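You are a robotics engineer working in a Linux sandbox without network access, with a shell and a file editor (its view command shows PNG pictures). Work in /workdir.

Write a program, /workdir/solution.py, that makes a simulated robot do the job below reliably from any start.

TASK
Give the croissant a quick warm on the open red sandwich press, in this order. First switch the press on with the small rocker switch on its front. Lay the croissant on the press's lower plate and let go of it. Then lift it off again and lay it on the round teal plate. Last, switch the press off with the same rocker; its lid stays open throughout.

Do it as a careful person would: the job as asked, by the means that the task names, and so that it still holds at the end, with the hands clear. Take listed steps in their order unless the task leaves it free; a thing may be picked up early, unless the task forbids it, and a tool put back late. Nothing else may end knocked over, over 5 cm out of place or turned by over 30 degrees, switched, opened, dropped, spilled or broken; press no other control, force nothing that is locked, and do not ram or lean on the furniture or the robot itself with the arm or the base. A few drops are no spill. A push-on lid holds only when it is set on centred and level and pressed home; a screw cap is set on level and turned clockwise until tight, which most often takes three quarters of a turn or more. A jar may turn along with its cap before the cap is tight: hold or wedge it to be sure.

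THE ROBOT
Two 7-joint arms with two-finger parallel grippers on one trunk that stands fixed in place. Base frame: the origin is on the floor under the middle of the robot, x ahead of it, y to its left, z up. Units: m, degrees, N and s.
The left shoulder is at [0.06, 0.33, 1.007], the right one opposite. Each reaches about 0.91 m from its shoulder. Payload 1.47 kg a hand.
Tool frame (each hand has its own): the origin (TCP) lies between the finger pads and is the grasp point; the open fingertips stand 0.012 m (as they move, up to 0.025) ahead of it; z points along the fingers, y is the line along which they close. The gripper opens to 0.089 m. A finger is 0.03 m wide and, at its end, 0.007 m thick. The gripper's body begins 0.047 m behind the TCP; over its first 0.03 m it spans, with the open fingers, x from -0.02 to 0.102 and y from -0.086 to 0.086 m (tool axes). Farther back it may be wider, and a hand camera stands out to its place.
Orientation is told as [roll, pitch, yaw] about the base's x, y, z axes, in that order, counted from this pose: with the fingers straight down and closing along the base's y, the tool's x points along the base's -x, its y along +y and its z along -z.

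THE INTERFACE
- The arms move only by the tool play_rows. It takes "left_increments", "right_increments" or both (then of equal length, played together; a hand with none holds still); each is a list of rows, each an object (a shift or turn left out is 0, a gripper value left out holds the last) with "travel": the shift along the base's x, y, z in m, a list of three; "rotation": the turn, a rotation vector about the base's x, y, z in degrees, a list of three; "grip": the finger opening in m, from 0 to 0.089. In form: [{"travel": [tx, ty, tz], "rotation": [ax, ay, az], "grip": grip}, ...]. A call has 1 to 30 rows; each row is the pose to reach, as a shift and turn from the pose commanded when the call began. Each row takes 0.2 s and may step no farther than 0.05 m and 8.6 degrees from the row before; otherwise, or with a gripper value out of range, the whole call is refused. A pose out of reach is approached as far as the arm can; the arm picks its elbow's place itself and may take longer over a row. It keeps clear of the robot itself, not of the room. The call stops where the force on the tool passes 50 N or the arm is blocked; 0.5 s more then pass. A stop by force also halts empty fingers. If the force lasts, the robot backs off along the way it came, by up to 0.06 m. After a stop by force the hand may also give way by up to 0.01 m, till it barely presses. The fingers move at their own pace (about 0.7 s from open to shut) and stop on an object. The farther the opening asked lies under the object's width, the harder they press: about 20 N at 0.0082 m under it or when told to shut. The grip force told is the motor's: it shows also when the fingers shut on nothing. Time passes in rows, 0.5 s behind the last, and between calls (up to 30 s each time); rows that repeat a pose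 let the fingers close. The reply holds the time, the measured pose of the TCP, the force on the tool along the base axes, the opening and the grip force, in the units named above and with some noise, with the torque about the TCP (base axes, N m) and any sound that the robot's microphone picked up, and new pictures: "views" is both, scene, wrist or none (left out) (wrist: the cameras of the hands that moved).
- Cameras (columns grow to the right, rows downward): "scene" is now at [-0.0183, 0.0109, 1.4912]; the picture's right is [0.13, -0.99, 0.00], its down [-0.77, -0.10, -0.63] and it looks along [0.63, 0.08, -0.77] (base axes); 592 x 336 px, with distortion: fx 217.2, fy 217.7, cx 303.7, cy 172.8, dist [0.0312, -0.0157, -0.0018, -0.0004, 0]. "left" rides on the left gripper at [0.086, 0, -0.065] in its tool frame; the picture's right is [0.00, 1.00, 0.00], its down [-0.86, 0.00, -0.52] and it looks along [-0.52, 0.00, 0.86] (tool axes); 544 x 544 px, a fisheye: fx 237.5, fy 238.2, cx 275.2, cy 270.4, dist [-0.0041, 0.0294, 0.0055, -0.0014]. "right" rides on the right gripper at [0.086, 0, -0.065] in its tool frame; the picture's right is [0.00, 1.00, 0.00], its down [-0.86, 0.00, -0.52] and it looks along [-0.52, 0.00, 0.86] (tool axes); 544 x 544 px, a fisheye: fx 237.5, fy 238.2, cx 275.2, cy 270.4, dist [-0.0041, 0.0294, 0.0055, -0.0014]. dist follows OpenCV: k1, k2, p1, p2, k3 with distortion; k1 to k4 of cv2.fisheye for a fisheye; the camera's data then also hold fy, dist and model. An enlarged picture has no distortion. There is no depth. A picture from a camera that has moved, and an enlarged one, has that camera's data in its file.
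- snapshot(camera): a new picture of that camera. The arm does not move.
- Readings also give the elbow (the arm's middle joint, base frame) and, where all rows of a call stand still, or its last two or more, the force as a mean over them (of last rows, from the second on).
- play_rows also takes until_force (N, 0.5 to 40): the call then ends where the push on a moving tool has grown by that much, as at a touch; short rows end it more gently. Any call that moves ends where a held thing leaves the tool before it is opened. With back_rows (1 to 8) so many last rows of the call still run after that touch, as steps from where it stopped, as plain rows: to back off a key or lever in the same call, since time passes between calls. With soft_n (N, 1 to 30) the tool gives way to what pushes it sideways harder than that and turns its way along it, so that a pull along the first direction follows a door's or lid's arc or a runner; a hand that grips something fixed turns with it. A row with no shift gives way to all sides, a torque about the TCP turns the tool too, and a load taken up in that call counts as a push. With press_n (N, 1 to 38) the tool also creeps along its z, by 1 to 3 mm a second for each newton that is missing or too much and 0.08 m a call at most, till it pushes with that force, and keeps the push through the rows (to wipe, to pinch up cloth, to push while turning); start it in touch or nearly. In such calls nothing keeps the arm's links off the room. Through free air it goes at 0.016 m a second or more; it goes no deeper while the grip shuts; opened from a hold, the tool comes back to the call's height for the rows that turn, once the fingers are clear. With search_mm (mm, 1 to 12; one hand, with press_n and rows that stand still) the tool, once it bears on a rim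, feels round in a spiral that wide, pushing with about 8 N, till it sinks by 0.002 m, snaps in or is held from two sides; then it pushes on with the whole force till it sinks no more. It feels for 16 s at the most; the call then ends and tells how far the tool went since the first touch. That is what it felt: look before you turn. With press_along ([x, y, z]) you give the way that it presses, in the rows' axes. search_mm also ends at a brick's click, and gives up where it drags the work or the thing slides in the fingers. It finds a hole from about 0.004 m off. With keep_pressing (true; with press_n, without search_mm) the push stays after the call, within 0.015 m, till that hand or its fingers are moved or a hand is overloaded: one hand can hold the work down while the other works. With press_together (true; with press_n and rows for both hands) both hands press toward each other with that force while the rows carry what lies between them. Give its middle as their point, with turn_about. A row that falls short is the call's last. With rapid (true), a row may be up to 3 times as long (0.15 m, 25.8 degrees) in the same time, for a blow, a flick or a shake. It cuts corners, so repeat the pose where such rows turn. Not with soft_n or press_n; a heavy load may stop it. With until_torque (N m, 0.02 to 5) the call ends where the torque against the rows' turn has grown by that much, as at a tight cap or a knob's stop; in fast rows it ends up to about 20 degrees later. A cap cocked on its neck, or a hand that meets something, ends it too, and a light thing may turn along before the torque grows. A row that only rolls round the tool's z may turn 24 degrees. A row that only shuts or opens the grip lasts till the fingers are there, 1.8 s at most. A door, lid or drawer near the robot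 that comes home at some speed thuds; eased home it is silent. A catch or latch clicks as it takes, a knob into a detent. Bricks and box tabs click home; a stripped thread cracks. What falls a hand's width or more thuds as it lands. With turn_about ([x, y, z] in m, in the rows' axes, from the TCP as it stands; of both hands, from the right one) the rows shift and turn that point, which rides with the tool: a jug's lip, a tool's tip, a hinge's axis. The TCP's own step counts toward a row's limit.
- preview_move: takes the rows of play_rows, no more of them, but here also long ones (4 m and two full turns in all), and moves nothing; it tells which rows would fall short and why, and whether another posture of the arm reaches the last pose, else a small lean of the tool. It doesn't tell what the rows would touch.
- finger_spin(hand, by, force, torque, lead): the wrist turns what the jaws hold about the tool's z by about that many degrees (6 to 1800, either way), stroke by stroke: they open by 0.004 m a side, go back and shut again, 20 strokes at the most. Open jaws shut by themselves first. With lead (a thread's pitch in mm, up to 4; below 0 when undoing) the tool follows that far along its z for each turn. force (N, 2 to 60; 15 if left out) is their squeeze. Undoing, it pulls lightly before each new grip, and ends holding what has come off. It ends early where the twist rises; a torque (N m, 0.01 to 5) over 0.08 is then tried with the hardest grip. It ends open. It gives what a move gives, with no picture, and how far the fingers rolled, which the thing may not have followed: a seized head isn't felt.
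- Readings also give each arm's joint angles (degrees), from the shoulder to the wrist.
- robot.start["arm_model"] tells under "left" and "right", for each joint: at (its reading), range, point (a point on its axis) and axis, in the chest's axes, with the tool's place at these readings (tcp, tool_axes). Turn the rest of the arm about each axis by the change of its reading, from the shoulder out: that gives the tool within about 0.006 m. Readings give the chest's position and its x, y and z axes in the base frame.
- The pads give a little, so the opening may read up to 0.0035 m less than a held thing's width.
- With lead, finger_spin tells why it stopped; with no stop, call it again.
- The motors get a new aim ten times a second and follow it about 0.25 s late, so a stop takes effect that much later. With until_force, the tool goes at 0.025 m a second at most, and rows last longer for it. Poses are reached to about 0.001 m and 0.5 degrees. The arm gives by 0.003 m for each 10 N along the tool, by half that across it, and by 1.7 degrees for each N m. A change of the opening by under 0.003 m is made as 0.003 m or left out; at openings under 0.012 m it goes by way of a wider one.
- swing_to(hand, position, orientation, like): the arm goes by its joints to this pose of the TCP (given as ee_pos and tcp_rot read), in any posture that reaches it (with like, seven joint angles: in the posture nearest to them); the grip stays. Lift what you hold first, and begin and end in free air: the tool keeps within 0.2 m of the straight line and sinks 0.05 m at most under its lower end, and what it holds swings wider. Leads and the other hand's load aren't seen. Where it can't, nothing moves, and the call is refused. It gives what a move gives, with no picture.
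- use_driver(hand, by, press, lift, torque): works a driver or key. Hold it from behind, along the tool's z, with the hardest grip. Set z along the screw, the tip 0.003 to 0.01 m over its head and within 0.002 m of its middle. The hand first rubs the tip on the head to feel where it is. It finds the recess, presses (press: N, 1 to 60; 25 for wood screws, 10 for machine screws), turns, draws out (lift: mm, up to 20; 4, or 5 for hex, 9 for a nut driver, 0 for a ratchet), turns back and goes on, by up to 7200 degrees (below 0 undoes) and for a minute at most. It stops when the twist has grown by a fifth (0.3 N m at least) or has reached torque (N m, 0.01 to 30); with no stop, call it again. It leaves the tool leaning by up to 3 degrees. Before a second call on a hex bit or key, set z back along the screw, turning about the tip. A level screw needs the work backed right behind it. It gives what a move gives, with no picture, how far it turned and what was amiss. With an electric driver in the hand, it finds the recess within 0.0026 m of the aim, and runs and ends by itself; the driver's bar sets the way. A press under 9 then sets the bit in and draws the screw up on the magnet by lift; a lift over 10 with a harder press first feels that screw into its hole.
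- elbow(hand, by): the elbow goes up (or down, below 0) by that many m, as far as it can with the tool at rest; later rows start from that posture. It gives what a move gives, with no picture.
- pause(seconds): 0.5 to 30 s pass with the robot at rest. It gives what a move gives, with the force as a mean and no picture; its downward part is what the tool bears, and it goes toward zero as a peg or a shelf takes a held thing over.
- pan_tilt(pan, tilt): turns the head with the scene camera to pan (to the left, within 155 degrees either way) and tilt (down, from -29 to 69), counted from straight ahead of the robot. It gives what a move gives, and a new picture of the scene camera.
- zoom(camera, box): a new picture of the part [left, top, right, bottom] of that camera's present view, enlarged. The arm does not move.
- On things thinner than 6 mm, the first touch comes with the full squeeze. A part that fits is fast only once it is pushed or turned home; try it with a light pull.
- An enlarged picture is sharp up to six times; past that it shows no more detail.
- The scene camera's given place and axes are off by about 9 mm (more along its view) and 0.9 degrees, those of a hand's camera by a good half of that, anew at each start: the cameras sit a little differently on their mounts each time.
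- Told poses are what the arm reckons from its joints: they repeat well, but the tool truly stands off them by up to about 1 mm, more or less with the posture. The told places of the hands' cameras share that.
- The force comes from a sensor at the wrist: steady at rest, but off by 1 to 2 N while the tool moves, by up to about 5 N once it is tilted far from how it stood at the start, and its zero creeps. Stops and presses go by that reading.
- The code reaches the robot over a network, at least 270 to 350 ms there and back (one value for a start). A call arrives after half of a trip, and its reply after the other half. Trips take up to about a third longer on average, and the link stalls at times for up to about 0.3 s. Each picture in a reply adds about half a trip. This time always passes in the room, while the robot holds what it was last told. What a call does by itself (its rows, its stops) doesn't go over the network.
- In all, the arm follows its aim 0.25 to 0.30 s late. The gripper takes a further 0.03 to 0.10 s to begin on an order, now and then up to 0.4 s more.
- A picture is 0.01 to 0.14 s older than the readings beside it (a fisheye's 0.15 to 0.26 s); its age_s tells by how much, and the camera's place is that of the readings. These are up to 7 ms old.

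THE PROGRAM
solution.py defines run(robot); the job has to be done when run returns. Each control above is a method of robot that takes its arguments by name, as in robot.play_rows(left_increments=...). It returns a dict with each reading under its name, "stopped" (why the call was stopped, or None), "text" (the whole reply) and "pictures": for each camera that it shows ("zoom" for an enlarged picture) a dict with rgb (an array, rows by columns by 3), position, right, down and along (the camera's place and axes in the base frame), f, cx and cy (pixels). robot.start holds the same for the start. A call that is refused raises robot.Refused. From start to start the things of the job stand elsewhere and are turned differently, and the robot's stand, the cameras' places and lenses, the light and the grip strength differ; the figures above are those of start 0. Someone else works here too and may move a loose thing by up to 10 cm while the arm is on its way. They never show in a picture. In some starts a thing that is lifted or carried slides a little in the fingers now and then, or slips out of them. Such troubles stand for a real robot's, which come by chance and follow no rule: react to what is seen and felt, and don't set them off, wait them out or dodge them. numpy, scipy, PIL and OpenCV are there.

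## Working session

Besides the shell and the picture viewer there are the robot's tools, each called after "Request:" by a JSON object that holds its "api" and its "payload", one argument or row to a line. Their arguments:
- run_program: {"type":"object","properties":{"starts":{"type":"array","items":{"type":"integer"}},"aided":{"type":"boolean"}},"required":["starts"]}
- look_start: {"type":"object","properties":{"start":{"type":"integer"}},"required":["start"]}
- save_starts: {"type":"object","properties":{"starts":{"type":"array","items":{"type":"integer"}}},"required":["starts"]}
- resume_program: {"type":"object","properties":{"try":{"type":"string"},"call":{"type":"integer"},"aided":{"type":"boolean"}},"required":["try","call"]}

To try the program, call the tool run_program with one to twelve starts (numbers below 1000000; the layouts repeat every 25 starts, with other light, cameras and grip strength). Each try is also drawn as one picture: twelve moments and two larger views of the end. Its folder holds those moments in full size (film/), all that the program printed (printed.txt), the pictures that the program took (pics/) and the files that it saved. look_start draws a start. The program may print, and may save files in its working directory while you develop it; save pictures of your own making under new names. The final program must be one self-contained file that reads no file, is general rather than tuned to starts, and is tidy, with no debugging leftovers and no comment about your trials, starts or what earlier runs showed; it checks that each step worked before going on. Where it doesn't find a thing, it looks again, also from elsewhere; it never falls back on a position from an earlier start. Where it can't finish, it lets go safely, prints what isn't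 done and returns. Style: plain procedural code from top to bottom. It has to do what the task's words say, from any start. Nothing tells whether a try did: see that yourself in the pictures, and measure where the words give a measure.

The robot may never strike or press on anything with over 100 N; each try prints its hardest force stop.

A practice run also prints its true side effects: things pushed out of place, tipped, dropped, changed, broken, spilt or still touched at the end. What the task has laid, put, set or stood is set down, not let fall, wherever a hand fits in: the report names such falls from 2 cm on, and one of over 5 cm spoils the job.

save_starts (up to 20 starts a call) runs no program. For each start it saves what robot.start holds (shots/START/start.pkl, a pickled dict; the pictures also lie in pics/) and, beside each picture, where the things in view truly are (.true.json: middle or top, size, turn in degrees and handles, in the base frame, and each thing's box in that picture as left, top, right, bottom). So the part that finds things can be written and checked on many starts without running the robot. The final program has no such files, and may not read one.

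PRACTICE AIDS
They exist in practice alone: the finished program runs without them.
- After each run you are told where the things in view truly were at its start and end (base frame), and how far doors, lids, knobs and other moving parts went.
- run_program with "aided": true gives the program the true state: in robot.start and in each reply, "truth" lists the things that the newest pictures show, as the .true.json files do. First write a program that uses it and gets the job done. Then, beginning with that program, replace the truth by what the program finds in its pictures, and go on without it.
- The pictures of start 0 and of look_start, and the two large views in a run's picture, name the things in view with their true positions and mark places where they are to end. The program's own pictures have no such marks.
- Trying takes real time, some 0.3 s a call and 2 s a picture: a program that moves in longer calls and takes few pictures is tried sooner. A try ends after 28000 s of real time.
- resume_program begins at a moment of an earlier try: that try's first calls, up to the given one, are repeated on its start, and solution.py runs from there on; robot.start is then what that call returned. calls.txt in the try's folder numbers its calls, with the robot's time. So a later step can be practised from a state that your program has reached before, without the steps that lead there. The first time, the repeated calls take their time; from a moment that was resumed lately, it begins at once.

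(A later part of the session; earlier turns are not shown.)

View /tmp/m.png

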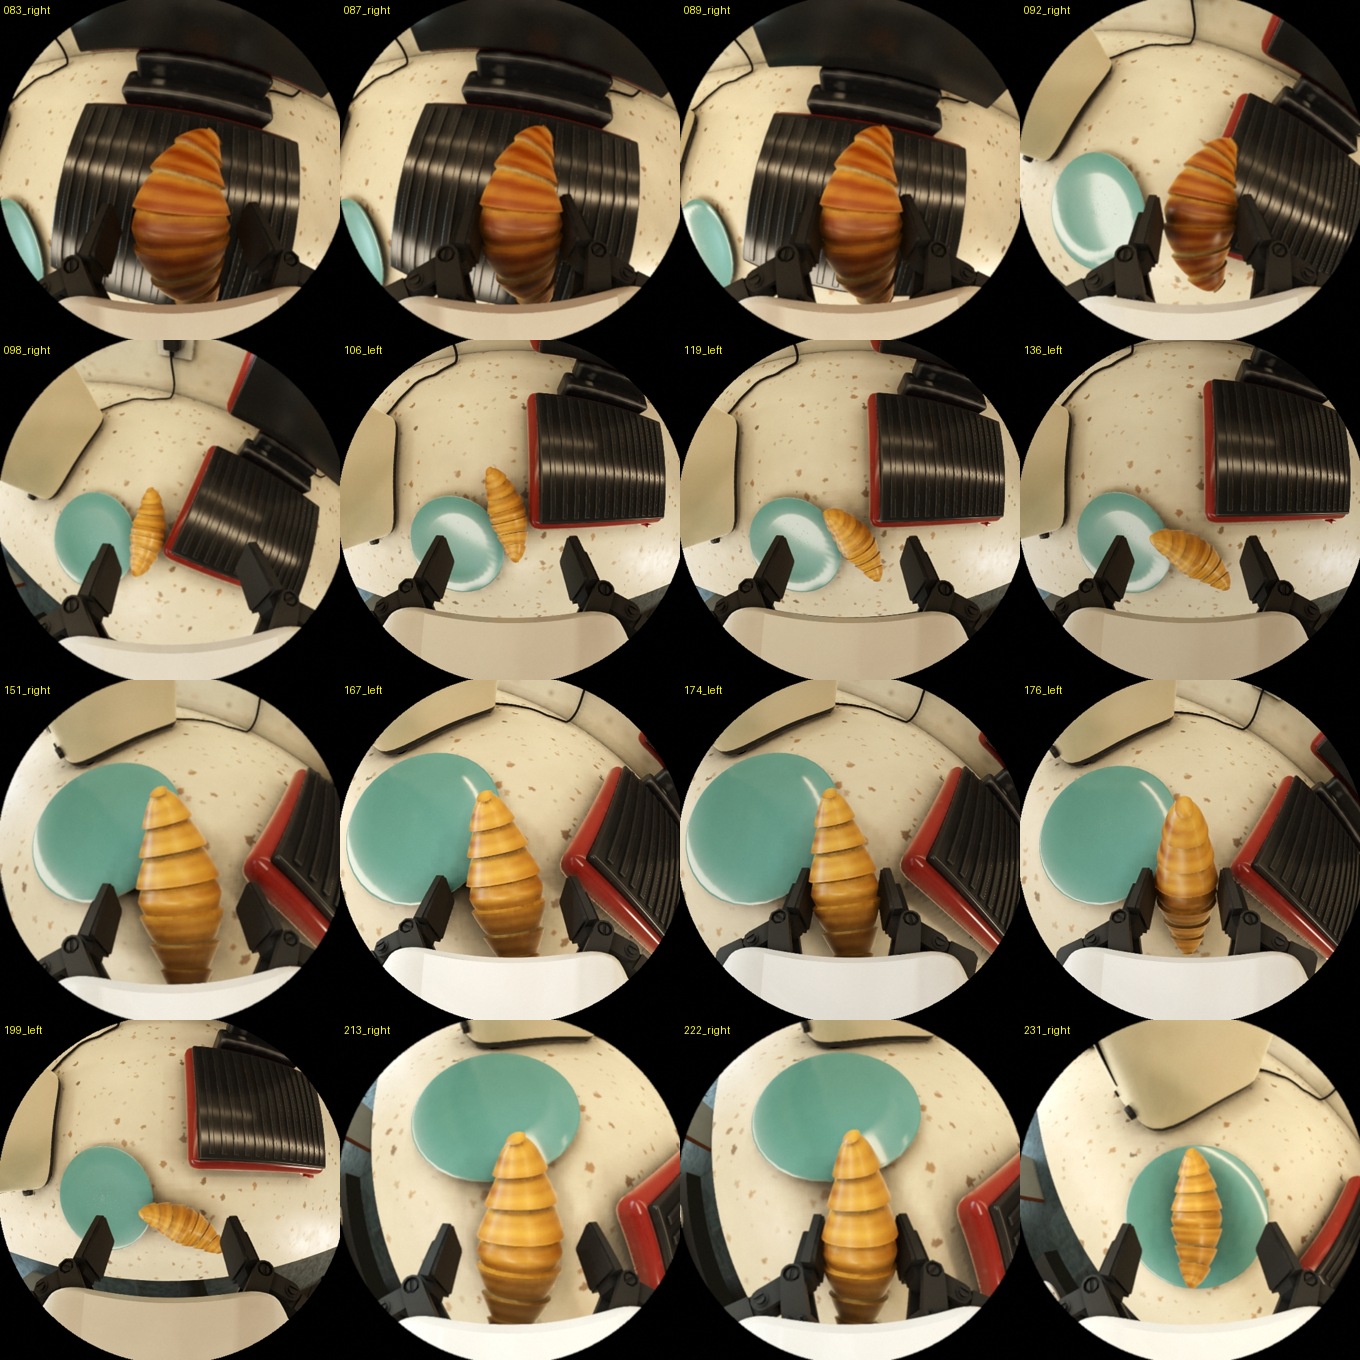

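```bash
cd /workdir/dev && diff <(sed -n '/^def settled_grip/,/^def carry_to/p' bak4/p5_job.py) <(sed -n '/^def settled_grip/,/^def carry_to/p' p5_job.py); cd ../runs; python3 - <<'E'
import glob,re,os
rows=[]
for f in sorted(glob.glob('0[23]*/log.txt')):
    L=open(f).read().split('\n')
    i=0
    while i<len(L):
        if re.match(r'\s*squeeze ',L[i]):
            seq=[];j=i+1
            while j<len(L) and '=> squeeze' not in L[j]:
                m=re.search(r' w (0\.\d+) ([\d.]+)',L[j]); p=re.search(r'pause \w+ (0\.\d+) ([\d.]+)',L[j])
                if m: seq.append('C%s/%s'%(m[1][2:],m[2]))
                elif p: seq.append('p%s/%s'%(p[1][2:],p[2]))
                j+=1
            k=j; res=''
            while k<len(L) and '=> transfer' not in L[k]:
                m=re.search(r'=> (lift|set_down) (\w+)',L[k])
                if m: res+=m[1][0]+m[2][0]+' '
                k+=1
            if sum(s[0]=='C' for s in seq)>1 or 'F' in res or (seq and float(seq[-1].split('/')[1])<2.4): print(f.split('/')[0],' '.join(seq),'|',res)
            i=j
        i+=1
E
```

```text
11c11
< def squeeze(world, hand, grasp):
---
> def squeeze(world, hand):
14c14
<         set_fingers(world, hand, GRASPS['hold'][grasp] - tighter)
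---
>         set_fingers(world, hand, SOFT_HOLD - tighter)
18c18
<     return force > 1
---
>     return force > 0.8
26c26
<     if reach_round(world, hand, grasp) and squeeze(world, hand, grasp):
---
>     if reach_round(world, hand, grasp) and squeeze(world, hand):
41c41
<     return world['readings'][f'{hand}_gripper_force'] > SLACK_GRIP or looks_held(world, hand)
---
>     return world['readings'][f'{hand}_gripper_force'] > SURE_GRIP or looks_held(world, hand)
50c50
<     return looks_held(world, hand)
---
>     return world['readings'][f'{hand}_gripper_force'] > EMPTY_GRIP and looks_held(world, hand)
023_start201 C0571/3.7 p0571/3.3 | lT sF 
023_start202 C0572/3.3 p0576/3.9 | lT sF 
023_start202 C0568/2.9 p0564/1.2 | lT sF 
023_start202 C0564/1.5 p0564/0.6 | 
023_start202 C0564/1.2 p056/0.9 | 
023_start202 C0564/1.0 p0564/0.7 | 
023_start202 C0564/1.4 p0564/1.3 | lF sF 
023_start202 C0564/0.7 p0564/0.7 | 
023_start202 C0564/0.6 p056/0.5 | 
023_start202 C0564/0.8 p0564/0.4 | 
023_start202 C0564/1.4 p056/0.9 | 
023_start203 C0576/3.7 p0576/3.4 | lT sF 
023_start204 C0568/2.7 p0568/2.9 | lT sF 
023_start205 C0568/3.4 p0568/2.8 | lT sF 
023_start205 C0568/3.3 p0568/3.2 | lT sF 
023_start206 C0573/3.2 p0568/2.8 | lT sF 
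023_start206 C0575/3.9 p0575/3.8 | lT sF 
024_start202 C0572/3.5 p0576/3.5 | lT sF 
024_start203 C0576/3.3 p0576/3.8 | lT sF 
024_start203 C0592/3.1 p0584/1.8 | lF sF 
024_start203 C0588/2.6 p0588/2.2 | lF sF 
024_start205 C0568/3.8 p0568/2.8 | lT sF 
025_start213 C0531/13.2 p0525/11.2 | lF sF 
025_start213 C0597/6.5 p06/8.0 | lF sF 
027_start0 C058/3.3 p058/2.9 | lT sT lT sT lT sT lT sT lF sF lT sT lT sT lT sT lT sT lT sT lT sT lT sF lT sT lT sT lT sT lT sT lT sF lT sT lT sF lT sT lT sT lT sT lT sF lT sF lF sF lT sT lT sT lT sF lT sT lT sT lF sF lT sT lT sT lT sF lT sT lF sF lT sT lT sT lT sT lT sT lT sT lT sT 
027_start0 C0592/2.3 p0592/2.0 C0564/4.8 p0564/3.7 | lT sT lT sT lT sT lF sF lT sT lT sT lT sT lT sT lT sT lT sT lT sF lT sT lT sT lT sT lT sT lT sF lT sT lT sF lT sT lT sT lT sT lT sF lT sF lF sF lT sT lT sT lT sF lT sT lT sT lF sF lT sT lT sT lT sF lT sT lF sF lT sT lT sT lT sT lT sT lT sT lT sT 
027_start0 C0603/4.5 p0596/2.8 | lT sT lT sT lF sF lT sT lT sT lT sT lT sT lT sT lT sT lT sF lT sT lT sT lT sT lT sT lT sF lT sT lT sF lT sT lT sT lT sT lT sF lT sF lF sF lT sT lT sT lT sF lT sT lT sT lF sF lT sT lT sT lT sF lT sT lF sF lT sT lT sT lT sT lT sT lT sT lT sT 
027_start0 C0588/4.2 p0584/4.4 | lT sT lF sF lT sT lT sT lT sT lT sT lT sT lT sT lT sF lT sT lT sT lT sT lT sT lT sF lT sT lT sF lT sT lT sT lT sT lT sF lT sF lF sF lT sT lT sT lT sF lT sT lT sT lF sF lT sT lT sT lT sF lT sT lF sF lT sT lT sT lT sT lT sT lT sT lT sT 
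027_start0 C0584/2.5 p0564/1.4 p0568/2.2 | lF sF lT sT lT sT lT sT lT sT lT sT lT sT lT sF lT sT lT sT lT sT lT sT lT sF lT sT lT sF lT sT lT sT lT sT lT sF lT sF lF sF lT sT lT sT lT sF lT sT lT sT lF sF lT sT lT sT lT sF lT sT lF sF lT sT lT sT lT sT lT sT lT sT lT sT 
027_start0 C0592/2.4 p0584/1.0 C056/3.3 p056/2.7 | lT sT lT sT lT sT lT sT lT sT lT sT lT sF lT sT lT sT lT sT lT sT lT sF lT sT lT sF lT sT lT sT lT sT lT sF lT sF lF sF lT sT lT sT lT sF lT sT lT sT lF sF lT sT lT sT lT sF lT sT lF sF lT sT lT sT lT sT lT sT lT sT lT sT 
027_start0 C0568/0.5 p0568/0.6 C0536/1.7 p0532/0.5 C0512/1.7 p0512/1.4 | lT sT lT sT lT sT lT sT lT sT lT sF lT sT lT sT lT sT lT sT lT sF lT sT lT sF lT sT lT sT lT sT lT sF lT sF lF sF lT sT lT sT lT sF lT sT lT sT lF sF lT sT lT sT lT sF lT sT lF sF lT sT lT sT lT sT lT sT lT sT lT sT 
027_start0 C0564/0.7 p0564/0.7 C0536/2.3 p0532/1.3 C0512/2.9 p0512/3.0 | lT sT lT sT lT sT lT sT lT sF lT sT lT sT lT sT lT sT lT sF lT sT lT sF lT sT lT sT lT sT lT sF lT sF lF sF lT sT lT sT lT sF lT sT lT sT lF sF lT sT lT sT lT sF lT sT lF sF lT sT lT sT lT sT lT sT lT sT lT sT 
027_start0 C0568/0.5 p0568/0.4 C0536/1.1 p0532/0.2 C0512/2.2 p0512/1.6 | lT sT lT sT lT sT lT sF lT sT lT sT lT sT lT sT lT sF lT sT lT sF lT sT lT sT lT sT lT sF lT sF lF sF lT sT lT sT lT sF lT sT lT sT lF sF lT sT lT sT lT sF lT sT lF sF lT sT lT sT lT sT lT sT lT sT lT sT 
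027_start0 C0592/2.6 p0584/1.1 C056/3.2 p0556/2.8 | lT sT lT sT lT sF lT sT lT sT lT sT lT sT lT sF lT sT lT sF lT sT lT sT lT sT lT sF lT sF lF sF lT sT lT sT lT sF lT sT lT sT lF sF lT sT lT sT lT sF lT sT lF sF lT sT lT sT lT sT lT sT lT sT lT sT 
027_start0 C0568/1.1 p0568/0.4 C0536/2.0 p0536/2.0 C0512/2.9 p0512/3.1 | lT sT lT sF lT sT lT sT lT sT lT sT lT sF lT sT lT sF lT sT lT sT lT sT lT sF lT sF lF sF lT sT lT sT lT sF lT sT lT sT lF sF lT sT lT sT lT sF lT sT lF sF lT sT lT sT lT sT lT sT lT sT lT sT 
027_start0 C0547/0.0 p0568/0.5 p0568/0.2 C0536/5.1 p0536/1.0 C0512/1.4 p0512/1.5 | lT sF lT sT lT sT lT sT lT sT lT sF lT sT lT sF lT sT lT sT lT sT lT sF lT sF lF sF lT sT lT sT lT sF lT sT lT sT lF sF lT sT lT sT lT sF lT sT lF sF lT sT lT sT lT sT lT sT lT sT lT sT 
027_start0 C0568/1.4 p0568/0.5 C054/2.5 p0536/1.7 C0517/3.1 p0519/2.7 | lT sT lT sT lT sT lT sT lT sF lT sT lT sF lT sT lT sT lT sT lT sF lT sF lF sF lT sT lT sT lT sF lT sT lT sT lF sF lT sT lT sT lT sF lT sT lF sF lT sT lT sT lT sT lT sT lT sT lT sT 
027_start0 C0588/1.5 p058/0.6 C0552/1.8 p0552/1.6 C0536/3.1 p0536/2.2 | lT sT lT sT lT sT lT sF lT sT lT sF lT sT lT sT lT sT lT sF lT sF lF sF lT sT lT sT lT sF lT sT lT sT lF sF lT sT lT sT lT sF lT sT lF sF lT sT lT sT lT sT lT sT lT sT lT sT 
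027_start0 C0568/1.6 p0568/1.5 C0545/2.9 p054/2.2 | lT sT lT sT lT sF lT sT lT sF lT sT lT sT lT sT lT sF lT sF lF sF lT sT lT sT lT sF lT sT lT sT lF sF lT sT lT sT lT sF lT sT lF sF lT sT lT sT lT sT lT sT lT sT lT sT 
027_start0 C0588/1.4 p058/0.2 C0564/1.8 p056/0.8 C0532/2.8 p0532/2.6 | lT sT lT sF lT sT lT sF lT sT lT sT lT sT lT sF lT sF lF sF lT sT lT sT lT sF lT sT lT sT lF sF lT sT lT sT lT sF lT sT lF sF lT sT lT sT lT sT lT sT lT sT lT sT 
027_start0 C0568/0.1 p0568/0.5 C0536/1.3 p0532/1.3 C0512/1.2 p0512/1.5 | lT sF lT sT lT sF lT sT lT sT lT sT lT sF lT sF lF sF lT sT lT sT lT sF lT sT lT sT lF sF lT sT lT sT lT sF lT sT lF sF lT sT lT sT lT sT lT sT lT sT lT sT 
027_start0 C0588/1.7 p058/0.7 C056/2.0 p056/1.4 C0532/2.0 p0528/1.3 | lT sT lT sF lT sT lT sT lT sT lT sF lT sF lF sF lT sT lT sT lT sF lT sT lT sT lF sF lT sT lT sT lT sF lT sT lF sF lT sT lT sT lT sT lT sT lT sT lT sT 
027_start0 C0564/1.8 p0564/1.0 C0536/3.2 p0532/1.7 C0512/4.2 p0508/3.4 | lT sF lT sT lT sT lT sT lT sF lT sF lF sF lT sT lT sT lT sF lT sT lT sT lF sF lT sT lT sT lT sF lT sT lF sF lT sT lT sT lT sT lT sT lT sT lT sT 
027_start0 C0552/1.4 p0547/1.9 p0547/1.3 C0517/3.3 p0517/2.8 | lT sT lT sT lT sT lT sF lT sF lF sF lT sT lT sT lT sF lT sT lT sT lF sF lT sT lT sT lT sF lT sT lF sF lT sT lT sT lT sT lT sT lT sT lT sT 
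027_start0 C0564/1.2 p0564/1.1 C0536/2.7 p0536/1.4 C0512/3.3 p0512/3.3 | lT sT lT sT lT sF lT sF lF sF lT sT lT sT lT sF lT sT lT sT lF sF lT sT lT sT lT sF lT sT lF sF lT sT lT sT lT sT lT sT lT sT lT sT 
027_start0 C0568/0.1 p0568/0.1 C0536/1.1 p0532/0.1 C0512/1.6 p0512/0.9 | lT sT lT sF lT sF lF sF lT sT lT sT lT sF lT sT lT sT lF sF lT sT lT sT lT sF lT sT lF sF lT sT lT sT lT sT lT sT lT sT lT sT 
027_start0 C0573/1.5 p0573/1.0 C0547/3.7 p0545/2.9 | lT sF lT sF lF sF lT sT lT sT lT sF lT sT lT sT lF sF lT sT lT sT lT sF lT sT lF sF lT sT lT sT lT sT lT sT lT sT lT sT 
027_start0 C0568/1.8 p0568/1.7 C0552/3.2 p0547/2.7 | lT sF lF sF lT sT lT sT lT sF lT sT lT sT lF sF lT sT lT sT lT sF lT sT lF sF lT sT lT sT lT sT lT sT lT sT lT sT 
027_start0 C0573/1.0 p0573/0.8 C0547/3.5 p0545/2.1 | lF sF lT sT lT sT lT sF lT sT lT sT lF sF lT sT lT sT lT sF lT sT lF sF lT sT lT sT lT sT lT sT lT sT lT sT 
027_start0 C0573/1.2 p0575/2.0 C0545/2.7 p054/1.1 C0517/3.6 p0517/2.0 | lT sT lT sT lT sF lT sT lT sT lF sF lT sT lT sT lT sF lT sT lF sF lT sT lT sT lT sT lT sT lT sT lT sT 
027_start0 C0568/0.3 p0568/0.6 C054/2.0 p0536/1.3 C0512/3.5 p0512/2.8 | lT sT lT sF lT sT lT sT lF sF lT sT lT sT lT sF lT sT lF sF lT sT lT sT lT sT lT sT lT sT lT sT 
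027_start0 C0575/1.6 p058/2.1 | lT sF lT sT lT sT lF sF lT sT lT sT lT sF lT sT lF sF lT sT lT sT lT sT lT sT lT sT lT sT 
027_start0 C056/0.4 p0564/0.6 C0528/0.9 p0528/0.9 C0508/1.8 p0508/1.6 | lT sT lT sT lF sF lT sT lT sT lT sF lT sT lF sF lT sT lT sT lT sT lT sT lT sT lT sT 
027_start0 C0564/0.6 p0564/0.4 C0532/2.5 p0532/1.7 C0512/3.0 p0512/2.6 | lT sT lF sF lT sT lT sT lT sF lT sT lF sF lT sT lT sT lT sT lT sT lT sT lT sT 
027_start0 C0556/0.0 p0556/0.2 C0532/1.0 p0532/1.0 C05/1.6 p05/1.6 | lF sF lT sT lT sT lT sF lT sT lF sF lT sT lT sT lT sT lT sT lT sT lT sT 
027_start0 C0568/0.4 p0568/0.0 C0536/0.8 p0536/0.9 C0517/2.3 p0512/1.6 | lT sT lT sT lT sF lT sT lF sF lT sT lT sT lT sT lT sT lT sT lT sT 
027_start0 C0573/1.9 p0568/1.3 C0545/3.1 p0545/2.5 | lT sT lT sF lT sT lF sF lT sT lT sT lT sT lT sT lT sT lT sT 
027_start0 C0592/2.2 p0588/1.5 C0564/3.4 p056/2.0 C054/4.1 p0536/3.2 | lT sF lT sT lF sF lT sT lT sT lT sT lT sT lT sT lT sT 
027_start0 C0568/1.5 p0568/1.9 C0536/2.0 p0536/2.0 C0512/3.2 p0508/3.1 | lT sT lF sF lT sT lT sT lT sT lT sT lT sT lT sT 
027_start0 C0588/1.7 p0584/0.1 C0556/2.8 p0552/2.2 | lF sF lT sT lT sT lT sT lT sT lT sT lT sT 
027_start0 C0573/0.6 p0575/1.7 C0536/1.1 p0536/2.0 C0512/3.5 p0512/2.9 | lT sT lT sT lT sT lT sT lT sT lT sT 
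027_start0 C0568/1.1 p0568/0.3 C054/2.1 p0536/1.7 C0517/3.3 p0517/3.4 | lT sT lT sT lT sT lT sT lT sT 
027_start0 C0588/3.2 p0584/1.7 C056/3.6 p0556/2.3 | lT sT lT sT lT sT lT sT 
027_start0 C0573/1.6 p0568/1.2 C0545/3.0 p0545/2.6 | lT sT lT sT lT sT 
027_start0 C0564/1.3 p0564/0.3 C0536/2.1 p0532/1.7 C0512/3.5 p0512/3.3 | lT sT lT sT 
027_start0 C0584/1.0 p058/0.2 C056/2.1 p056/1.2 C0536/3.4 p0532/2.2 | lT sT 
027_start1 C057/2.5 p057/1.7 C0544/3.5 p0544/3.2 | lT sT lT sT lT sT lT sT lT sT lT sT lT sT lT sT lT sT lT sT lT sT lT sT lT sT lT sT lT sT lT sT lT sT lT sT lT sT lT sT lT sT lT sT lT sT 
027_start1 C057/2.4 p057/1.6 C0533/4.5 p0533/4.0 | lT sT lT sT lT sT lT sT lT sT lT sT lT sT lT sT lT sT lT sT lT sT lT sT lT sT lT sT lT sT lT sT lT sT lT sT lT sT lT sT lT sT lT sT 
027_start1 C057/2.1 p057/2.2 | lT sT lT sT lT sT lT sT lT sT lT sT lT sT lT sT lT sT lT sT lT sT lT sT lT sT lT sT lT sT lT sT lT sT lT sT lT sT lT sT lT sT 
027_start1 C057/2.1 p057/1.4 C0533/3.6 p0533/3.6 | lT sT lT sT lT sT lT sT lT sT lT sT lT sT lT sT lT sT lT sT lT sT lT sT lT sT lT sT lT sT lT sT lT sT 
027_start1 C0588/7.3 p0573/2.6 p0573/2.3 | lT sT lT sT lT sT lT sT lT sT lT sT lT sT lT sT lT sT lT sT lT sT lT sT lT sT lT sT lT sT lT sT 
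027_start1 C0588/2.8 p0588/1.8 C057/5.4 p0559/3.0 p0559/3.4 | lT sT lT sT lT sT lT sT lT sT lT sT lT sT lT sT 
027_start2 C0569/2.9 p0569/2.0 C0544/3.9 p0544/3.8 | lT sT lT sT lT sT lT sT lT sT lT sT lT sF lT sT lT sT lT sT lT sT lT sT lT sT lT sT lT sF lT sT lT sF lT sT lT sT lT sT lT sT lT sT lT sT lT sT lT sT lT sT lT sT lT sT lT sT lT sT lT sT lT sF lT sT lT sT lT sT lT sT lT sT 
027_start2 C0596/4.5 p0592/2.9 | lT sT lT sT lT sT lT sT lT sT lT sF lT sT lT sT lT sT lT sT lT sT lT sT lT sT lT sF lT sT lT sF lT sT lT sT lT sT lT sT lT sT lT sT lT sT lT sT lT sT lT sT lT sT lT sT lT sT lT sT lT sF lT sT lT sT lT sT lT sT lT sT 
027_start2 C058/3.5 p0576/2.4 | lT sT lT sT lT sT lT sT lT sF lT sT lT sT lT sT lT sT lT sT lT sT lT sT lT sF lT sT lT sF lT sT lT sT lT sT lT sT lT sT lT sT lT sT lT sT lT sT lT sT lT sT lT sT lT sT lT sT lT sF lT sT lT sT lT sT lT sT lT sT 
027_start2 C0599/4.6 p0592/3.3 | lT sT lT sT lT sT lT sF lT sT lT sT lT sT lT sT lT sT lT sT lT sT lT sF lT sT lT sF lT sT lT sT lT sT lT sT lT sT lT sT lT sT lT sT lT sT lT sT lT sT lT sT lT sT lT sT lT sF lT sT lT sT lT sT lT sT lT sT 
027_start2 C0605/7.3 p0599/4.2 | lT sT lT sT lT sF lT sT lT sT lT sT lT sT lT sT lT sT lT sT lT sF lT sT lT sF lT sT lT sT lT sT lT sT lT sT lT sT lT sT lT sT lT sT lT sT lT sT lT sT lT sT lT sT lT sF lT sT lT sT lT sT lT sT lT sT 
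027_start2 C0612/8.6 p0592/1.6 p0592/2.8 | lT sT lT sF lT sT lT sT lT sT lT sT lT sT lT sT lT sT lT sF lT sT lT sF lT sT lT sT lT sT lT sT lT sT lT sT lT sT lT sT lT sT lT sT lT sT lT sT lT sT lT sT lT sF lT sT lT sT lT sT lT sT lT sT 
027_start2 C058/3.7 p058/4.3 | lT sF lT sT lT sT lT sT lT sT lT sT lT sT lT sT lT sF lT sT lT sF lT sT lT sT lT sT lT sT lT sT lT sT lT sT lT sT lT sT lT sT lT sT lT sT lT sT lT sT lT sF lT sT lT sT lT sT lT sT lT sT 
027_start2 C0572/1.8 p0572/1.9 C054/3.4 p054/2.4 | lT sT lT sT lT sT lT sT lT sT lT sT lT sT lT sF lT sT lT sF lT sT lT sT lT sT lT sT lT sT lT sT lT sT lT sT lT sT lT sT lT sT lT sT lT sT lT sT lT sF lT sT lT sT lT sT lT sT lT sT 
027_start2 C0563/2.3 p0563/2.1 | lT sT lT sT lT sT lT sT lT sT lT sT lT sF lT sT lT sF lT sT lT sT lT sT lT sT lT sT lT sT lT sT lT sT lT sT lT sT lT sT lT sT lT sT lT sT lT sF lT sT lT sT lT sT lT sT lT sT 
027_start2 C0605/5.9 p0596/3.7 | lT sT lT sT lT sT lT sT lT sT lT sF lT sT lT sF lT sT lT sT lT sT lT sT lT sT lT sT lT sT lT sT lT sT lT sT lT sT lT sT lT sT lT sT lT sF lT sT lT sT lT sT lT sT lT sT 
027_start2 C0599/5.3 p0592/3.5 | lT sT lT sT lT sT lT sT lT sF lT sT lT sF lT sT lT sT lT sT lT sT lT sT lT sT lT sT lT sT lT sT lT sT lT sT lT sT lT sT lT sT lT sF lT sT lT sT lT sT lT sT lT sT 
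027_start2 C0569/1.9 p0563/1.5 C0536/2.8 p0536/2.7 | lT sT lT sT lT sT lT sF lT sT lT sF lT sT lT sT lT sT lT sT lT sT lT sT lT sT lT sT lT sT lT sT lT sT lT sT lT sT lT sT lT sF lT sT lT sT lT sT lT sT lT sT 
027_start2 C0572/3.2 p0572/2.8 | lT sT lT sT lT sF lT sT lT sF lT sT lT sT lT sT lT sT lT sT lT sT lT sT lT sT lT sT lT sT lT sT lT sT lT sT lT sT lT sF lT sT lT sT lT sT lT sT lT sT 
027_start2 C0583/5.8 p0583/3.7 | lT sT lT sF lT sT lT sF lT sT lT sT lT sT lT sT lT sT lT sT lT sT lT sT lT sT lT sT lT sT lT sT lT sT lT sT lT sF lT sT lT sT lT sT lT sT lT sT 
027_start2 C0583/4.6 p0596/0.2 p0563/2.4 p0563/1.8 C0544/3.0 p0544/2.5 | lT sF lT sT lT sF lT sT lT sT lT sT lT sT lT sT lT sT lT sT lT sT lT sT lT sT lT sT lT sT lT sT lT sT lT sF lT sT lT sT lT sT lT sT lT sT 
027_start2 C0576/3.2 p0576/2.3 | lT sT lT sF lT sT lT sT lT sT lT sT lT sT lT sT lT sT lT sT lT sT lT sT lT sT lT sT lT sT lT sT lT sF lT sT lT sT lT sT lT sT lT sT 
027_start2 C0569/2.2 p0569/1.8 C054/3.9 p054/3.3 | lT sF lT sT lT sT lT sT lT sT lT sT lT sT lT sT lT sT lT sT lT sT lT sT lT sT lT sT lT sT lT sF lT sT lT sT lT sT lT sT lT sT 
027_start2 C0572/3.3 p0572/3.0 | lT sT lT sT lT sT lT sT lT sT lT sT lT sT lT sT lT sT lT sT lT sT lT sT lT sT lT sT lT sF lT sT lT sT lT sT lT sT lT sT 
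027_start2 C0569/1.5 p0569/1.9 C054/3.5 p054/3.9 | lT sT lT sT lT sT lT sT lT sT lT sT lT sT lT sT lT sT lT sT lT sT lT sT lT sT lT sF lT sT lT sT lT sT lT sT lT sT 
027_start2 C0592/3.8 p0589/2.5 | lT sT lT sT lT sT lT sT lT sT lT sT lT sT lT sT lT sT lT sT lT sT lT sT lT sF lT sT lT sT lT sT lT sT lT sT 
027_start2 C0576/2.9 p0576/2.1 | lT sT lT sT lT sT lT sT lT sT lT sT lT sT lT sT lT sT lT sT lT sT lT sF lT sT lT sT lT sT lT sT lT sT 
< truncated lines 118-181 >
... sT lT sT lT sT lT sT lT sT lT sT lT sT 
029_start1 C057/0.7 p057/0.4 C0533/2.1 p0533/1.3 C0533/8.0 p0511/2.3 p0511/1.9 C0496/9.0 p0496/6.2 | lT sT lT sT lT sT lT sT lT sT lT sT lT sT lT sT lT sF lT sT lT sT lT sT lT sT lT sT lT sT lT sT lT sT lT sT lT sT lT sT lT sT 
029_start1 C0581/0.4 p0577/0.4 C0559/3.4 p0551/1.1 C0525/3.2 p0522/2.5 | lT sT lT sT lT sT lT sT lT sT lT sT lT sT lT sF lT sT lT sT lT sT lT sT lT sT lT sT lT sT lT sT lT sT lT sT lT sT lT sT 
029_start1 p0522/2.0 C0496/4.3 p0496/3.9 | lT sT lT sT lT sT lT sT lT sT lT sT lT sT lT sF lT sT lT sT lT sT lT sT lT sT lT sT lT sT lT sT lT sT lT sT lT sT lT sT 
029_start1 C0581/0.6 p0581/0.9 C0548/2.1 p0544/0.8 C0525/2.8 p0525/2.5 | lT sT lT sT lT sT lT sT lT sT lT sT lT sF lT sT lT sT lT sT lT sT lT sT lT sT lT sT lT sT lT sT lT sT lT sT lT sT 
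029_start1 p0525/2.1 | lT sT lT sT lT sT lT sT lT sT lT sT lT sF lT sT lT sT lT sT lT sT lT sT lT sT lT sT lT sT lT sT lT sT lT sT lT sT 
029_start1 p0525/2.3 | sT lT sT lT sT lT sT lT sT lT sT lT sF lT sT lT sT lT sT lT sT lT sT lT sT lT sT lT sT lT sT lT sT lT sT lT sT 
029_start1 C0573/0.3 p057/0.0 C0525/0.9 p0525/0.9 C05/1.9 p05/1.3 C0481/2.8 p0481/2.4 | lT sT lT sT lT sT lT sT lT sT lT sF lT sT lT sT lT sT lT sT lT sT lT sT lT sT lT sT lT sT lT sT lT sT lT sT 
029_start1 p0481/2.2 | sT lT sT lT sT lT sT lT sT lT sF lT sT lT sT lT sT lT sT lT sT lT sT lT sT lT sT lT sT lT sT lT sT lT sT 
029_start1 C0559/0.1 p0559/0.1 C0533/0.5 p0533/0.7 C05/1.5 p0496/1.2 C0496/7.7 p0477/2.7 p0477/2.2 | lT sT lT sT lT sT lT sT lT sF lT sT lT sT lT sT lT sT lT sT lT sT lT sT lT sT lT sT lT sT lT sT lT sT 
029_start1 C0573/0.6 p0573/0.7 C0533/2.4 p0529/2.0 C0507/2.8 p0507/2.7 | lT sT lT sT lT sT lT sF lT sT lT sT lT sT lT sT lT sT lT sT lT sT lT sT lT sT lT sT lT sT lT sT 
029_start1 p0507/2.4 | sT lT sT lT sT lT sF lT sT lT sT lT sT lT sT lT sT lT sT lT sT lT sT lT sT lT sT lT sT lT sT 
029_start1 C0585/1.8 p0581/0.6 C0544/0.6 p0544/1.2 C0525/2.7 p0522/2.4 | lT sT lT sT lT sF lT sT lT sT lT sT lT sT lT sT lT sT lT sT lT sT lT sT lT sT lT sT lT sT 
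029_start1 p0522/1.8 C0496/3.8 p0496/3.4 | sT lT sT lT sF lT sT lT sT lT sT lT sT lT sT lT sT lT sT lT sT lT sT lT sT lT sT lT sT 
029_start1 C0585/0.2 p0581/0.3 C0551/2.4 p0548/1.4 C0529/2.7 p0525/2.5 | lT sT lT sF lT sT lT sT lT sT lT sT lT sT lT sT lT sT lT sT lT sT lT sT lT sT lT sT 
029_start1 p0525/2.1 | sT lT sF lT sT lT sT lT sT lT sT lT sT lT sT lT sT lT sT lT sT lT sT lT sT lT sT 
029_start1 C057/0.2 p057/0.5 C0529/2.1 p0529/2.1 | lT sF lT sT lT sT lT sT lT sT lT sT lT sT lT sT lT sT lT sT lT sT lT sT lT sT 
029_start1 p0525/1.7 C0448/14.2 p0492/0.2 p0492/0.5 C0459/2.8 p0459/1.5 C0437/0.0 p0462/9.5 p044/2.5 p044/2.6 | lT sF lT sT lT sT lT sT lT sT lT sT lT sT lT sT lT sT lT sT lT sT lT sT lT sT 
029_start1 C057/0.1 p057/0.1 C0536/1.2 p0536/0.9 C0503/2.7 p0503/2.3 | lT sT lT sT lT sT lT sT lT sT lT sT lT sT lT sT lT sT lT sT lT sT lT sT 
029_start1 C0581/0.4 p0581/0.3 C0551/1.0 p0551/0.2 C0522/1.8 p0514/1.3 C0492/1.3 p0492/1.0 C0466/3.3 p0466/3.4 | lT sT lT sT lT sT lT sT lT sT lT sT lT sT lT sT lT sT lT sT lT sT 
029_start1 C057/0.0 p057/0.0 C0511/19.6 p0536/0.3 p0536/0.3 C0503/2.2 p0503/0.7 C0503/7.2 p0485/1.9 p0485/2.0 C0448/4.3 p0448/3.9 | lT sT lT sT lT sT lT sT lT sT lT sT lT sT lT sT lT sT lT sT 
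029_start1 C0555/0.1 p0555/0.0 C0525/0.4 p0525/0.2 C05/0.8 p0496/0.4 C0462/2.2 p0462/1.0 C0448/2.9 p0448/3.2 | lT sT lT sT lT sT lT sT lT sT lT sT lT sT lT sT lT sT 
029_start1 C0581/0.0 p0581/0.1 C0544/2.1 p0544/0.7 C0525/2.1 p0522/2.2 | lT sT lT sT lT sT lT sT lT sT lT sT lT sT lT sT 
029_start1 p0522/2.3 | lT sT lT sT lT sT lT sT lT sT lT sT lT sT lT sT 
029_start1 C0562/1.4 p0562/1.3 C0529/10.6 p0536/0.8 C05/1.4 p05/1.7 C0481/2.8 p0481/2.1 | lT sT lT sT lT sT lT sT lT sT lT sT lT sT 
029_start1 C0585/1.2 p0585/0.8 C0551/3.0 p0548/1.9 C0536/7.0 p0544/6.8 | lT sT lT sT lT sT lT sT lT sT lT sT 
029_start1 C057/0.1 p057/0.0 C054/0.0 p054/0.1 C0503/1.3 p0503/0.8 C0474/2.1 p0474/1.9 C0451/3.2 p0451/3.5 | lT sT lT sT lT sT lT sT lT sT 
029_start1 C0559/0.3 p0559/0.4 C0536/1.5 p0536/1.0 C0503/2.9 p0503/2.7 | lT sT lT sT lT sT lT sT 
029_start1 p0503/2.2 | sT lT sT lT sT lT sT 
029_start1 C0585/0.9 p0581/0.8 C0551/2.5 p0548/2.0 C057/12.5 p0525/3.3 p0525/3.0 | lT sT lT sT lT sT 
029_start1 C0585/0.7 p0581/0.3 C0551/2.2 p0548/1.5 C054/6.2 p0529/1.9 p0529/2.3 | lT sT lT sT 
029_start1 p0522/0.0 C0496/0.7 p0496/0.8 C0455/3.3 p0455/3.0 | lT sT lT sT 
029_start1 C0573/0.3 p0573/0.6 C0533/3.1 p0529/1.2 C0507/3.2 p0507/2.4 | lT sT 
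029_start2 C0572/3.3 p0572/3.4 | lT lT sT lT lT sT lT lT sT lT sT lT sT lT sT lT sF lT sT lT sT lT sF lT sF lT lF sF lT lT sT lF sF lT sT lT sT lT sT lT sT lT sT lT sT lT sT lT sT lT sT lT sT lT sT lT sF lT lT sT lT sT lT sT lT sT lT sT lF sF lT sT 
029_start2 C0572/2.9 p0576/3.4 | lT sT lT lT sT lT lT sT lT sT lT sT lT sT lT sF lT sT lT sT lT sF lT sF lT lF sF lT lT sT lF sF lT sT lT sT lT sT lT sT lT sT lT sT lT sT lT sT lT sT lT sT lT sT lT sF lT lT sT lT sT lT sT lT sT lT sT lF sF lT sT 
029_start2 C0572/2.8 p0572/3.1 | lT lT sT lT lT sT lT sT lT sT lT sT lT sF lT sT lT sT lT sF lT sF lT lF sF lT lT sT lF sF lT sT lT sT lT sT lT sT lT sT lT sT lT sT lT sT lT sT lT sT lT sT lT sF lT lT sT lT sT lT sT lT sT lT sT lF sF lT sT 
029_start2 C0583/4.4 p0583/3.4 | lT sT lT lT sT lT sT lT sT lT sT lT sF lT sT lT sT lT sF lT sF lT lF sF lT lT sT lF sF lT sT lT sT lT sT lT sT lT sT lT sT lT sT lT sT lT sT lT sT lT sT lT sF lT lT sT lT sT lT sT lT sT lT sT lF sF lT sT 
029_start2 C0563/1.6 p0563/1.1 C0527/1.9 p0527/1.5 C0508/3.2 p0511/2.7 | lT lT sT lT sT lT sT lT sT lT sF lT sT lT sT lT sF lT sF lT lF sF lT lT sT lF sF lT sT lT sT lT sT lT sT lT sT lT sT lT sT lT sT lT sT lT sT lT sT lT sF lT lT sT lT sT lT sT lT sT lT sT lF sF lT sT 
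029_start2 C0569/0.0 p0569/0.0 C0533/1.3 p0536/1.3 C0508/1.6 p0508/1.5 C0481/2.5 p0481/2.2 | lT sT lT sT lT sT lT sT lT sF lT sT lT sT lT sF lT sF lT lF sF lT lT sT lF sF lT sT lT sT lT sT lT sT lT sT lT sT lT sT lT sT lT sT lT sT lT sT lT sF lT lT sT lT sT lT sT lT sT lT sT lF sF lT sT 
029_start2 C056/0.4 p056/0.1 C0533/1.9 p0533/0.6 C0497/1.0 p0497/0.6 C0475/2.6 p0475/2.4 | lT sT lT sT lT sT lT sF lT sT lT sT lT sF lT sF lT lF sF lT lT sT lF sF lT sT lT sT lT sT lT sT lT sT lT sT lT sT lT sT lT sT lT sT lT sT lT sF lT lT sT lT sT lT sT lT sT lT sT lF sF lT sT 
029_start2 C0592/3.0 p0583/1.4 C0556/2.9 p0553/2.2 | lT sT lT sT lT sF lT sT lT sT lT sF lT sF lT lF sF lT lT sT lF sF lT sT lT sT lT sT lT sT lT sT lT sT lT sT lT sT lT sT lT sT lT sT lT sF lT lT sT lT sT lT sT lT sT lT sT lF sF lT sT 
029_start2 p0553/2.4 | sT lT sT lT sF lT sT lT sT lT sF lT sF lT lF sF lT lT sT lF sF lT sT lT sT lT sT lT sT lT sT lT sT lT sT lT sT lT sT lT sT lT sT lT sF lT lT sT lT sT lT sT lT sT lT sT lF sF lT sT 
029_start2 C0572/1.1 p0572/0.9 C054/2.6 p054/2.4 | lT sT lT sF lT sT lT sT lT sF lT sF lT lF sF lT lT sT lF sF lT sT lT sT lT sT lT sT lT sT lT sT lT sT lT sT lT sT lT sT lT sT lT sF lT lT sT lT sT lT sT lT sT lT sT lF sF lT sT 
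029_start2 C0569/1.2 p0569/0.8 C054/3.5 p054/3.0 | lT sF lT sT lT sT lT sF lT sF lT lF sF lT lT sT lF sF lT sT lT sT lT sT lT sT lT sT lT sT lT sT lT sT lT sT lT sT lT sT lT sF lT lT sT lT sT lT sT lT sT lT sT lF sF lT sT 
029_start2 C0569/1.1 p0569/0.8 C0536/2.4 p0536/2.1 | lT sT lT sT lT sF lT sF lT lF sF lT lT sT lF sF lT sT lT sT lT sT lT sT lT sT lT sT lT sT lT sT lT sT lT sT lT sT lT sF lT lT sT lT sT lT sT lT sT lT sT lF sF lT sT 
029_start2 p0536/2.4 | lT sT lT sT lT sF lT sF lT lF sF lT lT sT lF sF lT sT lT sT lT sT lT sT lT sT lT sT lT sT lT sT lT sT lT sT lT sT lT sF lT lT sT lT sT lT sT lT sT lT sT lF sF lT sT 
029_start2 C0589/3.0 p0583/1.0 C0556/3.5 p0556/2.9 | lT sT lT sF lT sF lT lF sF lT lT sT lF sF lT sT lT sT lT sT lT sT lT sT lT sT lT sT lT sT lT sT lT sT lT sT lT sF lT lT sT lT sT lT sT lT sT lT sT lF sF lT sT 
029_start2 C0563/0.9 p0569/0.8 C0533/1.5 p0533/1.7 C0511/3.1 p0517/2.5 | lT sF lT sF lT lF sF lT lT sT lF sF lT sT lT sT lT sT lT sT lT sT lT sT lT sT lT sT lT sT lT sT lT sT lT sF lT lT sT lT sT lT sT lT sT lT sT lF sF lT sT 
029_start2 C0569/0.6 p0569/0.1 C0533/1.3 p0533/0.7 C0508/1.4 p0508/1.2 C0481/2.9 p0481/3.2 | lT sF lT lF sF lT lT sT lF sF lT sT lT sT lT sT lT sT lT sT lT sT lT sT lT sT lT sT lT sT lT sT lT sF lT lT sT lT sT lT sT lT sT lT sT lF sF lT sT 
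029_start2 C0569/2.5 p0572/2.8 | lT lF sF lT lT sT lF sF lT sT lT sT lT sT lT sT lT sT lT sT lT sT lT sT lT sT lT sT lT sT lT sF lT lT sT lT sT lT sT lT sT lT sT lF sF lT sT 
029_start2 C058/3.7 p0599/8.1 p0576/3.4 p0572/2.1 | lF sF lT lT sT lF sF lT sT lT sT lT sT lT sT lT sT lT sT lT sT lT sT lT sT lT sT lT sT lT sF lT lT sT lT sT lT sT lT sT lT sT lF sF lT sT 
029_start2 C0572/2.8 p0572/2.3 | lT lT sT lF sF lT sT lT sT lT sT lT sT lT sT lT sT lT sT lT sT lT sT lT sT lT sT lT sF lT lT sT lT sT lT sT lT sT lT sT lF sF lT sT 
029_start2 C0569/2.0 p0563/1.5 C054/4.4 p0536/2.6 | lT sT lF sF lT sT lT sT lT sT lT sT lT sT lT sT lT sT lT sT lT sT lT sT lT sT lT sF lT lT sT lT sT lT sT lT sT lT sT lF sF lT sT 
029_start2 C0589/2.3 p0583/1.1 C0556/3.0 p0556/2.8 | lF sF lT sT lT sT lT sT lT sT lT sT lT sT lT sT lT sT lT sT lT sT lT sT lT sF lT lT sT lT sT lT sT lT sT lT sT lF sF lT sT 
029_start2 C0583/1.7 p058/0.7 C0553/3.2 p0553/2.8 | lT sT lT sT lT sT lT sT lT sT lT sT lT sT lT sT lT sT lT sT lT sT lT sF lT lT sT lT sT lT sT lT sT lT sT lF sF lT sT 
029_start2 p0553/2.3 | lT sT lT sT lT sT lT sT lT sT lT sT lT sT lT sT lT sT lT sT lT sT lT sF lT lT sT lT sT lT sT lT sT lT sT lF sF lT sT 
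029_start2 C0553/1.8 p0553/0.6 p0553/0.7 C0504/1.1 p0504/1.0 C0484/1.9 p0484/2.3 | lT sT lT sT lT sT lT sT lT sT lT sT lT sT lT sT lT sT lT sT lT sF lT lT sT lT sT lT sT lT sT lT sT lF sF lT sT 
029_start2 p0484/2.5 | sT lT sT lT sT lT sT lT sT lT sT lT sT lT sT lT sT lT sT lT sF lT lT sT lT sT lT sT lT sT lT sT lF sF lT sT 
029_start2 C0589/1.8 p0583/0.8 C0553/2.9 p0553/2.1 | lT sT lT sT lT sT lT sT lT sT lT sT lT sT lT sT lT sT lT sF lT lT sT lT sT lT sT lT sT lT sT lF sF lT sT 
029_start2 p0553/2.1 | sT lT sT lT sT lT sT lT sT lT sT lT sT lT sT lT sT lT sF lT lT sT lT sT lT sT lT sT lT sT lF sF lT sT 
029_start2 C0589/2.7 p0583/1.0 C0556/3.0 p0556/2.2 | lT sT lT sT lT sT lT sT lT sT lT sT lT sT lT sT lT sF lT lT sT lT sT lT sT lT sT lT sT lF sF lT sT 
029_start2 p0553/2.3 | sT lT sT lT sT lT sT lT sT lT sT lT sT lT sT lT sF lT lT sT lT sT lT sT lT sT lT sT lF sF lT sT 
029_start2 C0589/2.3 p0583/0.6 C0553/2.6 p0553/2.4 | lT sT lT sT lT sT lT sT lT sT lT sT lT sT lT sF lT lT sT lT sT lT sT lT sT lT sT lF sF lT sT 
029_start2 p0553/1.4 C0527/4.7 p0527/3.7 | lT sT lT sT lT sT lT sT lT sT lT sT lT sT lT sF lT lT sT lT sT lT sT lT sT lT sT lF sF lT sT 
029_start2 C0572/0.0 p0572/0.6 C0533/0.7 p0533/0.6 C0508/1.6 p0508/1.5 C0481/2.3 p0481/3.0 | lT sT lT sT lT sT lT sT lT sT lT sT lT sF lT lT sT lT sT lT sT lT sT lT sT lF sF lT sT 
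029_start2 C0569/0.6 p0569/0.7 C0536/1.5 p0536/2.0 C0508/1.0 p0508/1.4 C0475/2.0 p0481/2.5 | lT sT lT sT lT sT lT sT lT sT lT sF lT lT sT lT sT lT sT lT sT lT sT lF sF lT sT 
029_start2 C056/1.5 p0556/0.6 C0536/2.1 p0536/1.8 C0508/3.6 p0508/3.1 | lT sT lT sT lT sT lT sT lT sF lT lT sT lT sT lT sT lT sT lT sT lF sF lT sT 
029_start2 C0572/3.0 p0569/0.9 C054/3.0 p054/2.3 | lT sT lT sT lT sT lT sF lT lT sT lT sT lT sT lT sT lT sT lF sF lT sT 
029_start2 p054/2.4 | sT lT sT lT sT lT sF lT lT sT lT sT lT sT lT sT lT sT lF sF lT sT 
029_start2 C0563/1.2 p0563/1.9 C0544/2.6 p0544/2.4 | lT sT lT sT lT sF lT lT sT lT sT lT sT lT sT lT sT lF sF lT sT 
029_start2 p0544/2.1 | lT sT lT sT lT sF lT lT sT lT sT lT sT lT sT lT sT lF sF lT sT 
029_start2 p0544/1.9 C052/4.2 p052/3.7 | sT lT sT lT sF lT lT sT lT sT lT sT lT sT lT sT lF sF lT sT 
029_start2 C0556/0.4 p0556/0.0 C0533/0.6 p0527/0.7 C0497/1.6 p0497/1.6 C0475/2.2 p0475/2.6 | lT sT lT sF lT lT sT lT sT lT sT lT sT lT sT lF sF lT sT 
029_start2 p0475/2.7 | lT sT lT sF lT lT sT lT sT lT sT lT sT lT sT lF sF lT sT 
029_start2 C0589/2.6 p0583/1.0 C0556/3.9 p0556/2.5 | lT sF lT lT sT lT sT lT sT lT sT lT sT lF sF lT sT 
029_start2 C0563/1.0 p0563/1.0 C0527/1.5 p0527/1.5 C0508/2.5 p0508/2.4 | lT lT sT lT sT lT sT lT sT lT sT lF sF lT sT 
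029_start2 C056/0.1 p056/0.3 C0533/0.6 p0533/1.1 C0497/1.4 p0497/1.4 C0475/1.8 p0475/2.8 | lT sT lT sT lT sT lT sT lT sT lF sF lT sT 
029_start2 C0569/0.4 p0569/0.6 C0533/1.0 p0527/0.4 C0504/1.0 p0508/2.0 C0475/2.4 p0475/2.6 | lT sT lT sT lT sT lT sT lF sF lT sT 
029_start2 C0572/2.1 p0569/1.3 C054/3.0 p054/3.2 | lT sT lT sT lT sT lF sF lT sT 
029_start2 p0536/2.4 | lT sT lT sT lT sT lF sF lT sT 
029_start2 C0556/1.1 p0556/0.6 C0533/0.4 p0533/0.5 C05/1.9 p05/2.5 | lT sT lT sT lF sF lT sT 
029_start2 p0497/1.1 C0468/3.5 p0468/3.0 | lT sT lT sT lF sF lT sT 
029_start2 C0583/2.1 p0583/1.1 C0553/3.1 p0553/2.9 | lT sT lF sF lT sT 
029_start2 C0572/1.2 p0569/0.8 C054/2.9 p054/2.2 | lF sF lT sT 
029_start2 C0556/0.9 p0556/0.7 C0533/1.4 p0533/0.9 C0508/2.7 p0508/1.9 C0475/2.3 p0475/2.5 | lT sT 
030_start300 C0572/3.5 p0575/3.9 | lT sF 
030_start305 C0571/4.0 p0571/3.1 | lT sF 
030_start305 C0571/3.4 p0571/2.0 C0547/4.2 p0547/3.9 | lT sT 
030_start305 C0575/3.3 p0575/3.4 | lT sF 
030_start305 C0571/4.1 p0575/3.6 | lT sF 
030_start308 C0581/3.8 p0581/3.4 | lT sF 
031_start400 C0568/2.9 p0568/1.8 C056/5.9 p0524/7.1 p0624/0.7 p052/3.5 p052/4.1 | lT sT 
031_start400 C056/1.0 p056/1.3 C054/2.6 p054/2.4 | lT sF 
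031_start400 C0556/1.6 p0556/0.8 C0536/2.2 p0536/1.4 C0532/7.5 p0508/1.0 p0508/1.1 C0484/1.2 p0484/1.7 | lT sT 
031_start402 C0573/3.1 p0573/3.5 | lT sF 
031_start402 C0573/3.9 p0573/3.1 | lT sF 
031_start402 C0575/3.7 p0575/3.9 | lT sF 
031_start403 C0571/3.8 p0571/3.4 | lT sF 
031_start404 C0573/3.4 p0576/3.6 | lT sF 
031_start407 C0572/4.4 p0576/3.3 | lT sF 
031_start409 C0576/3.8 p0576/3.0 | lT sF 
031_start409 C0588/1.5 p0583/0.9 C0552/1.3 p0547/0.8 C0521/2.1 p0516/2.3 | lT sT 
031_start410 C0573/3.1 p0577/3.7 | lT sF 
031_start411 C0573/3.2 p0575/3.0 | lT sF 
031_start411 C0568/2.7 p0568/1.9 C0545/1.1 p0535/2.8 p0535/2.2 | lT sT 
031_start412 C0572/3.1 p0576/3.1 | lT sF 
031_start412 C06/6.4 p0588/2.8 p0588/2.2 | lT sT 
031_start414 C0576/3.9 p0576/3.1 | lT sF 
031_start414 C0576/3.9 p0576/3.6 | lT sF 
031_start414 C058/3.5 p0576/2.3 | lT sT 
037_start402 C0573/2.9 p0575/3.5 | lT sF 
037_start403 C0571/3.1 p0575/4.2 | lT sF 
037_start410 C0573/2.9 p0573/2.9 | lF sF 
037_start410 C0573/4.0 p0567/3.1 | lF sF 
037_start410 C0573/2.1 p0567/1.0 C0536/2.8 p0536/1.6 | lT sF 
037_start415 C0571/2.6 p0571/3.1 | lT sF 
037_start416 C0573/3.0 p0575/3.6 | lT sF 
037_start417 C0571/3.8 p0576/3.6 | lT sF 
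037_start418 C0572/3.5 p0572/3.5 | lT sF 
037_start419 C0576/4.0 p0576/3.7 | lT sF 
037_start420 C057/3.8 p0577/3.4 | lT sF 
037_start421 C0573/3.6 p0573/3.6 | lT sF 
037_start421 C056/0.2 p056/0.3 C0535/1.3 p0535/0.8 C0505/1.3 p0505/2.2 | lT sT 
039_start512 C0573/4.5 p0573/3.7 | lT sF 
039_start517 C0571/2.6 p0571/2.6 | lT sF 
039_start520 C0571/3.1 p0578/3.7 | lT sF 
```

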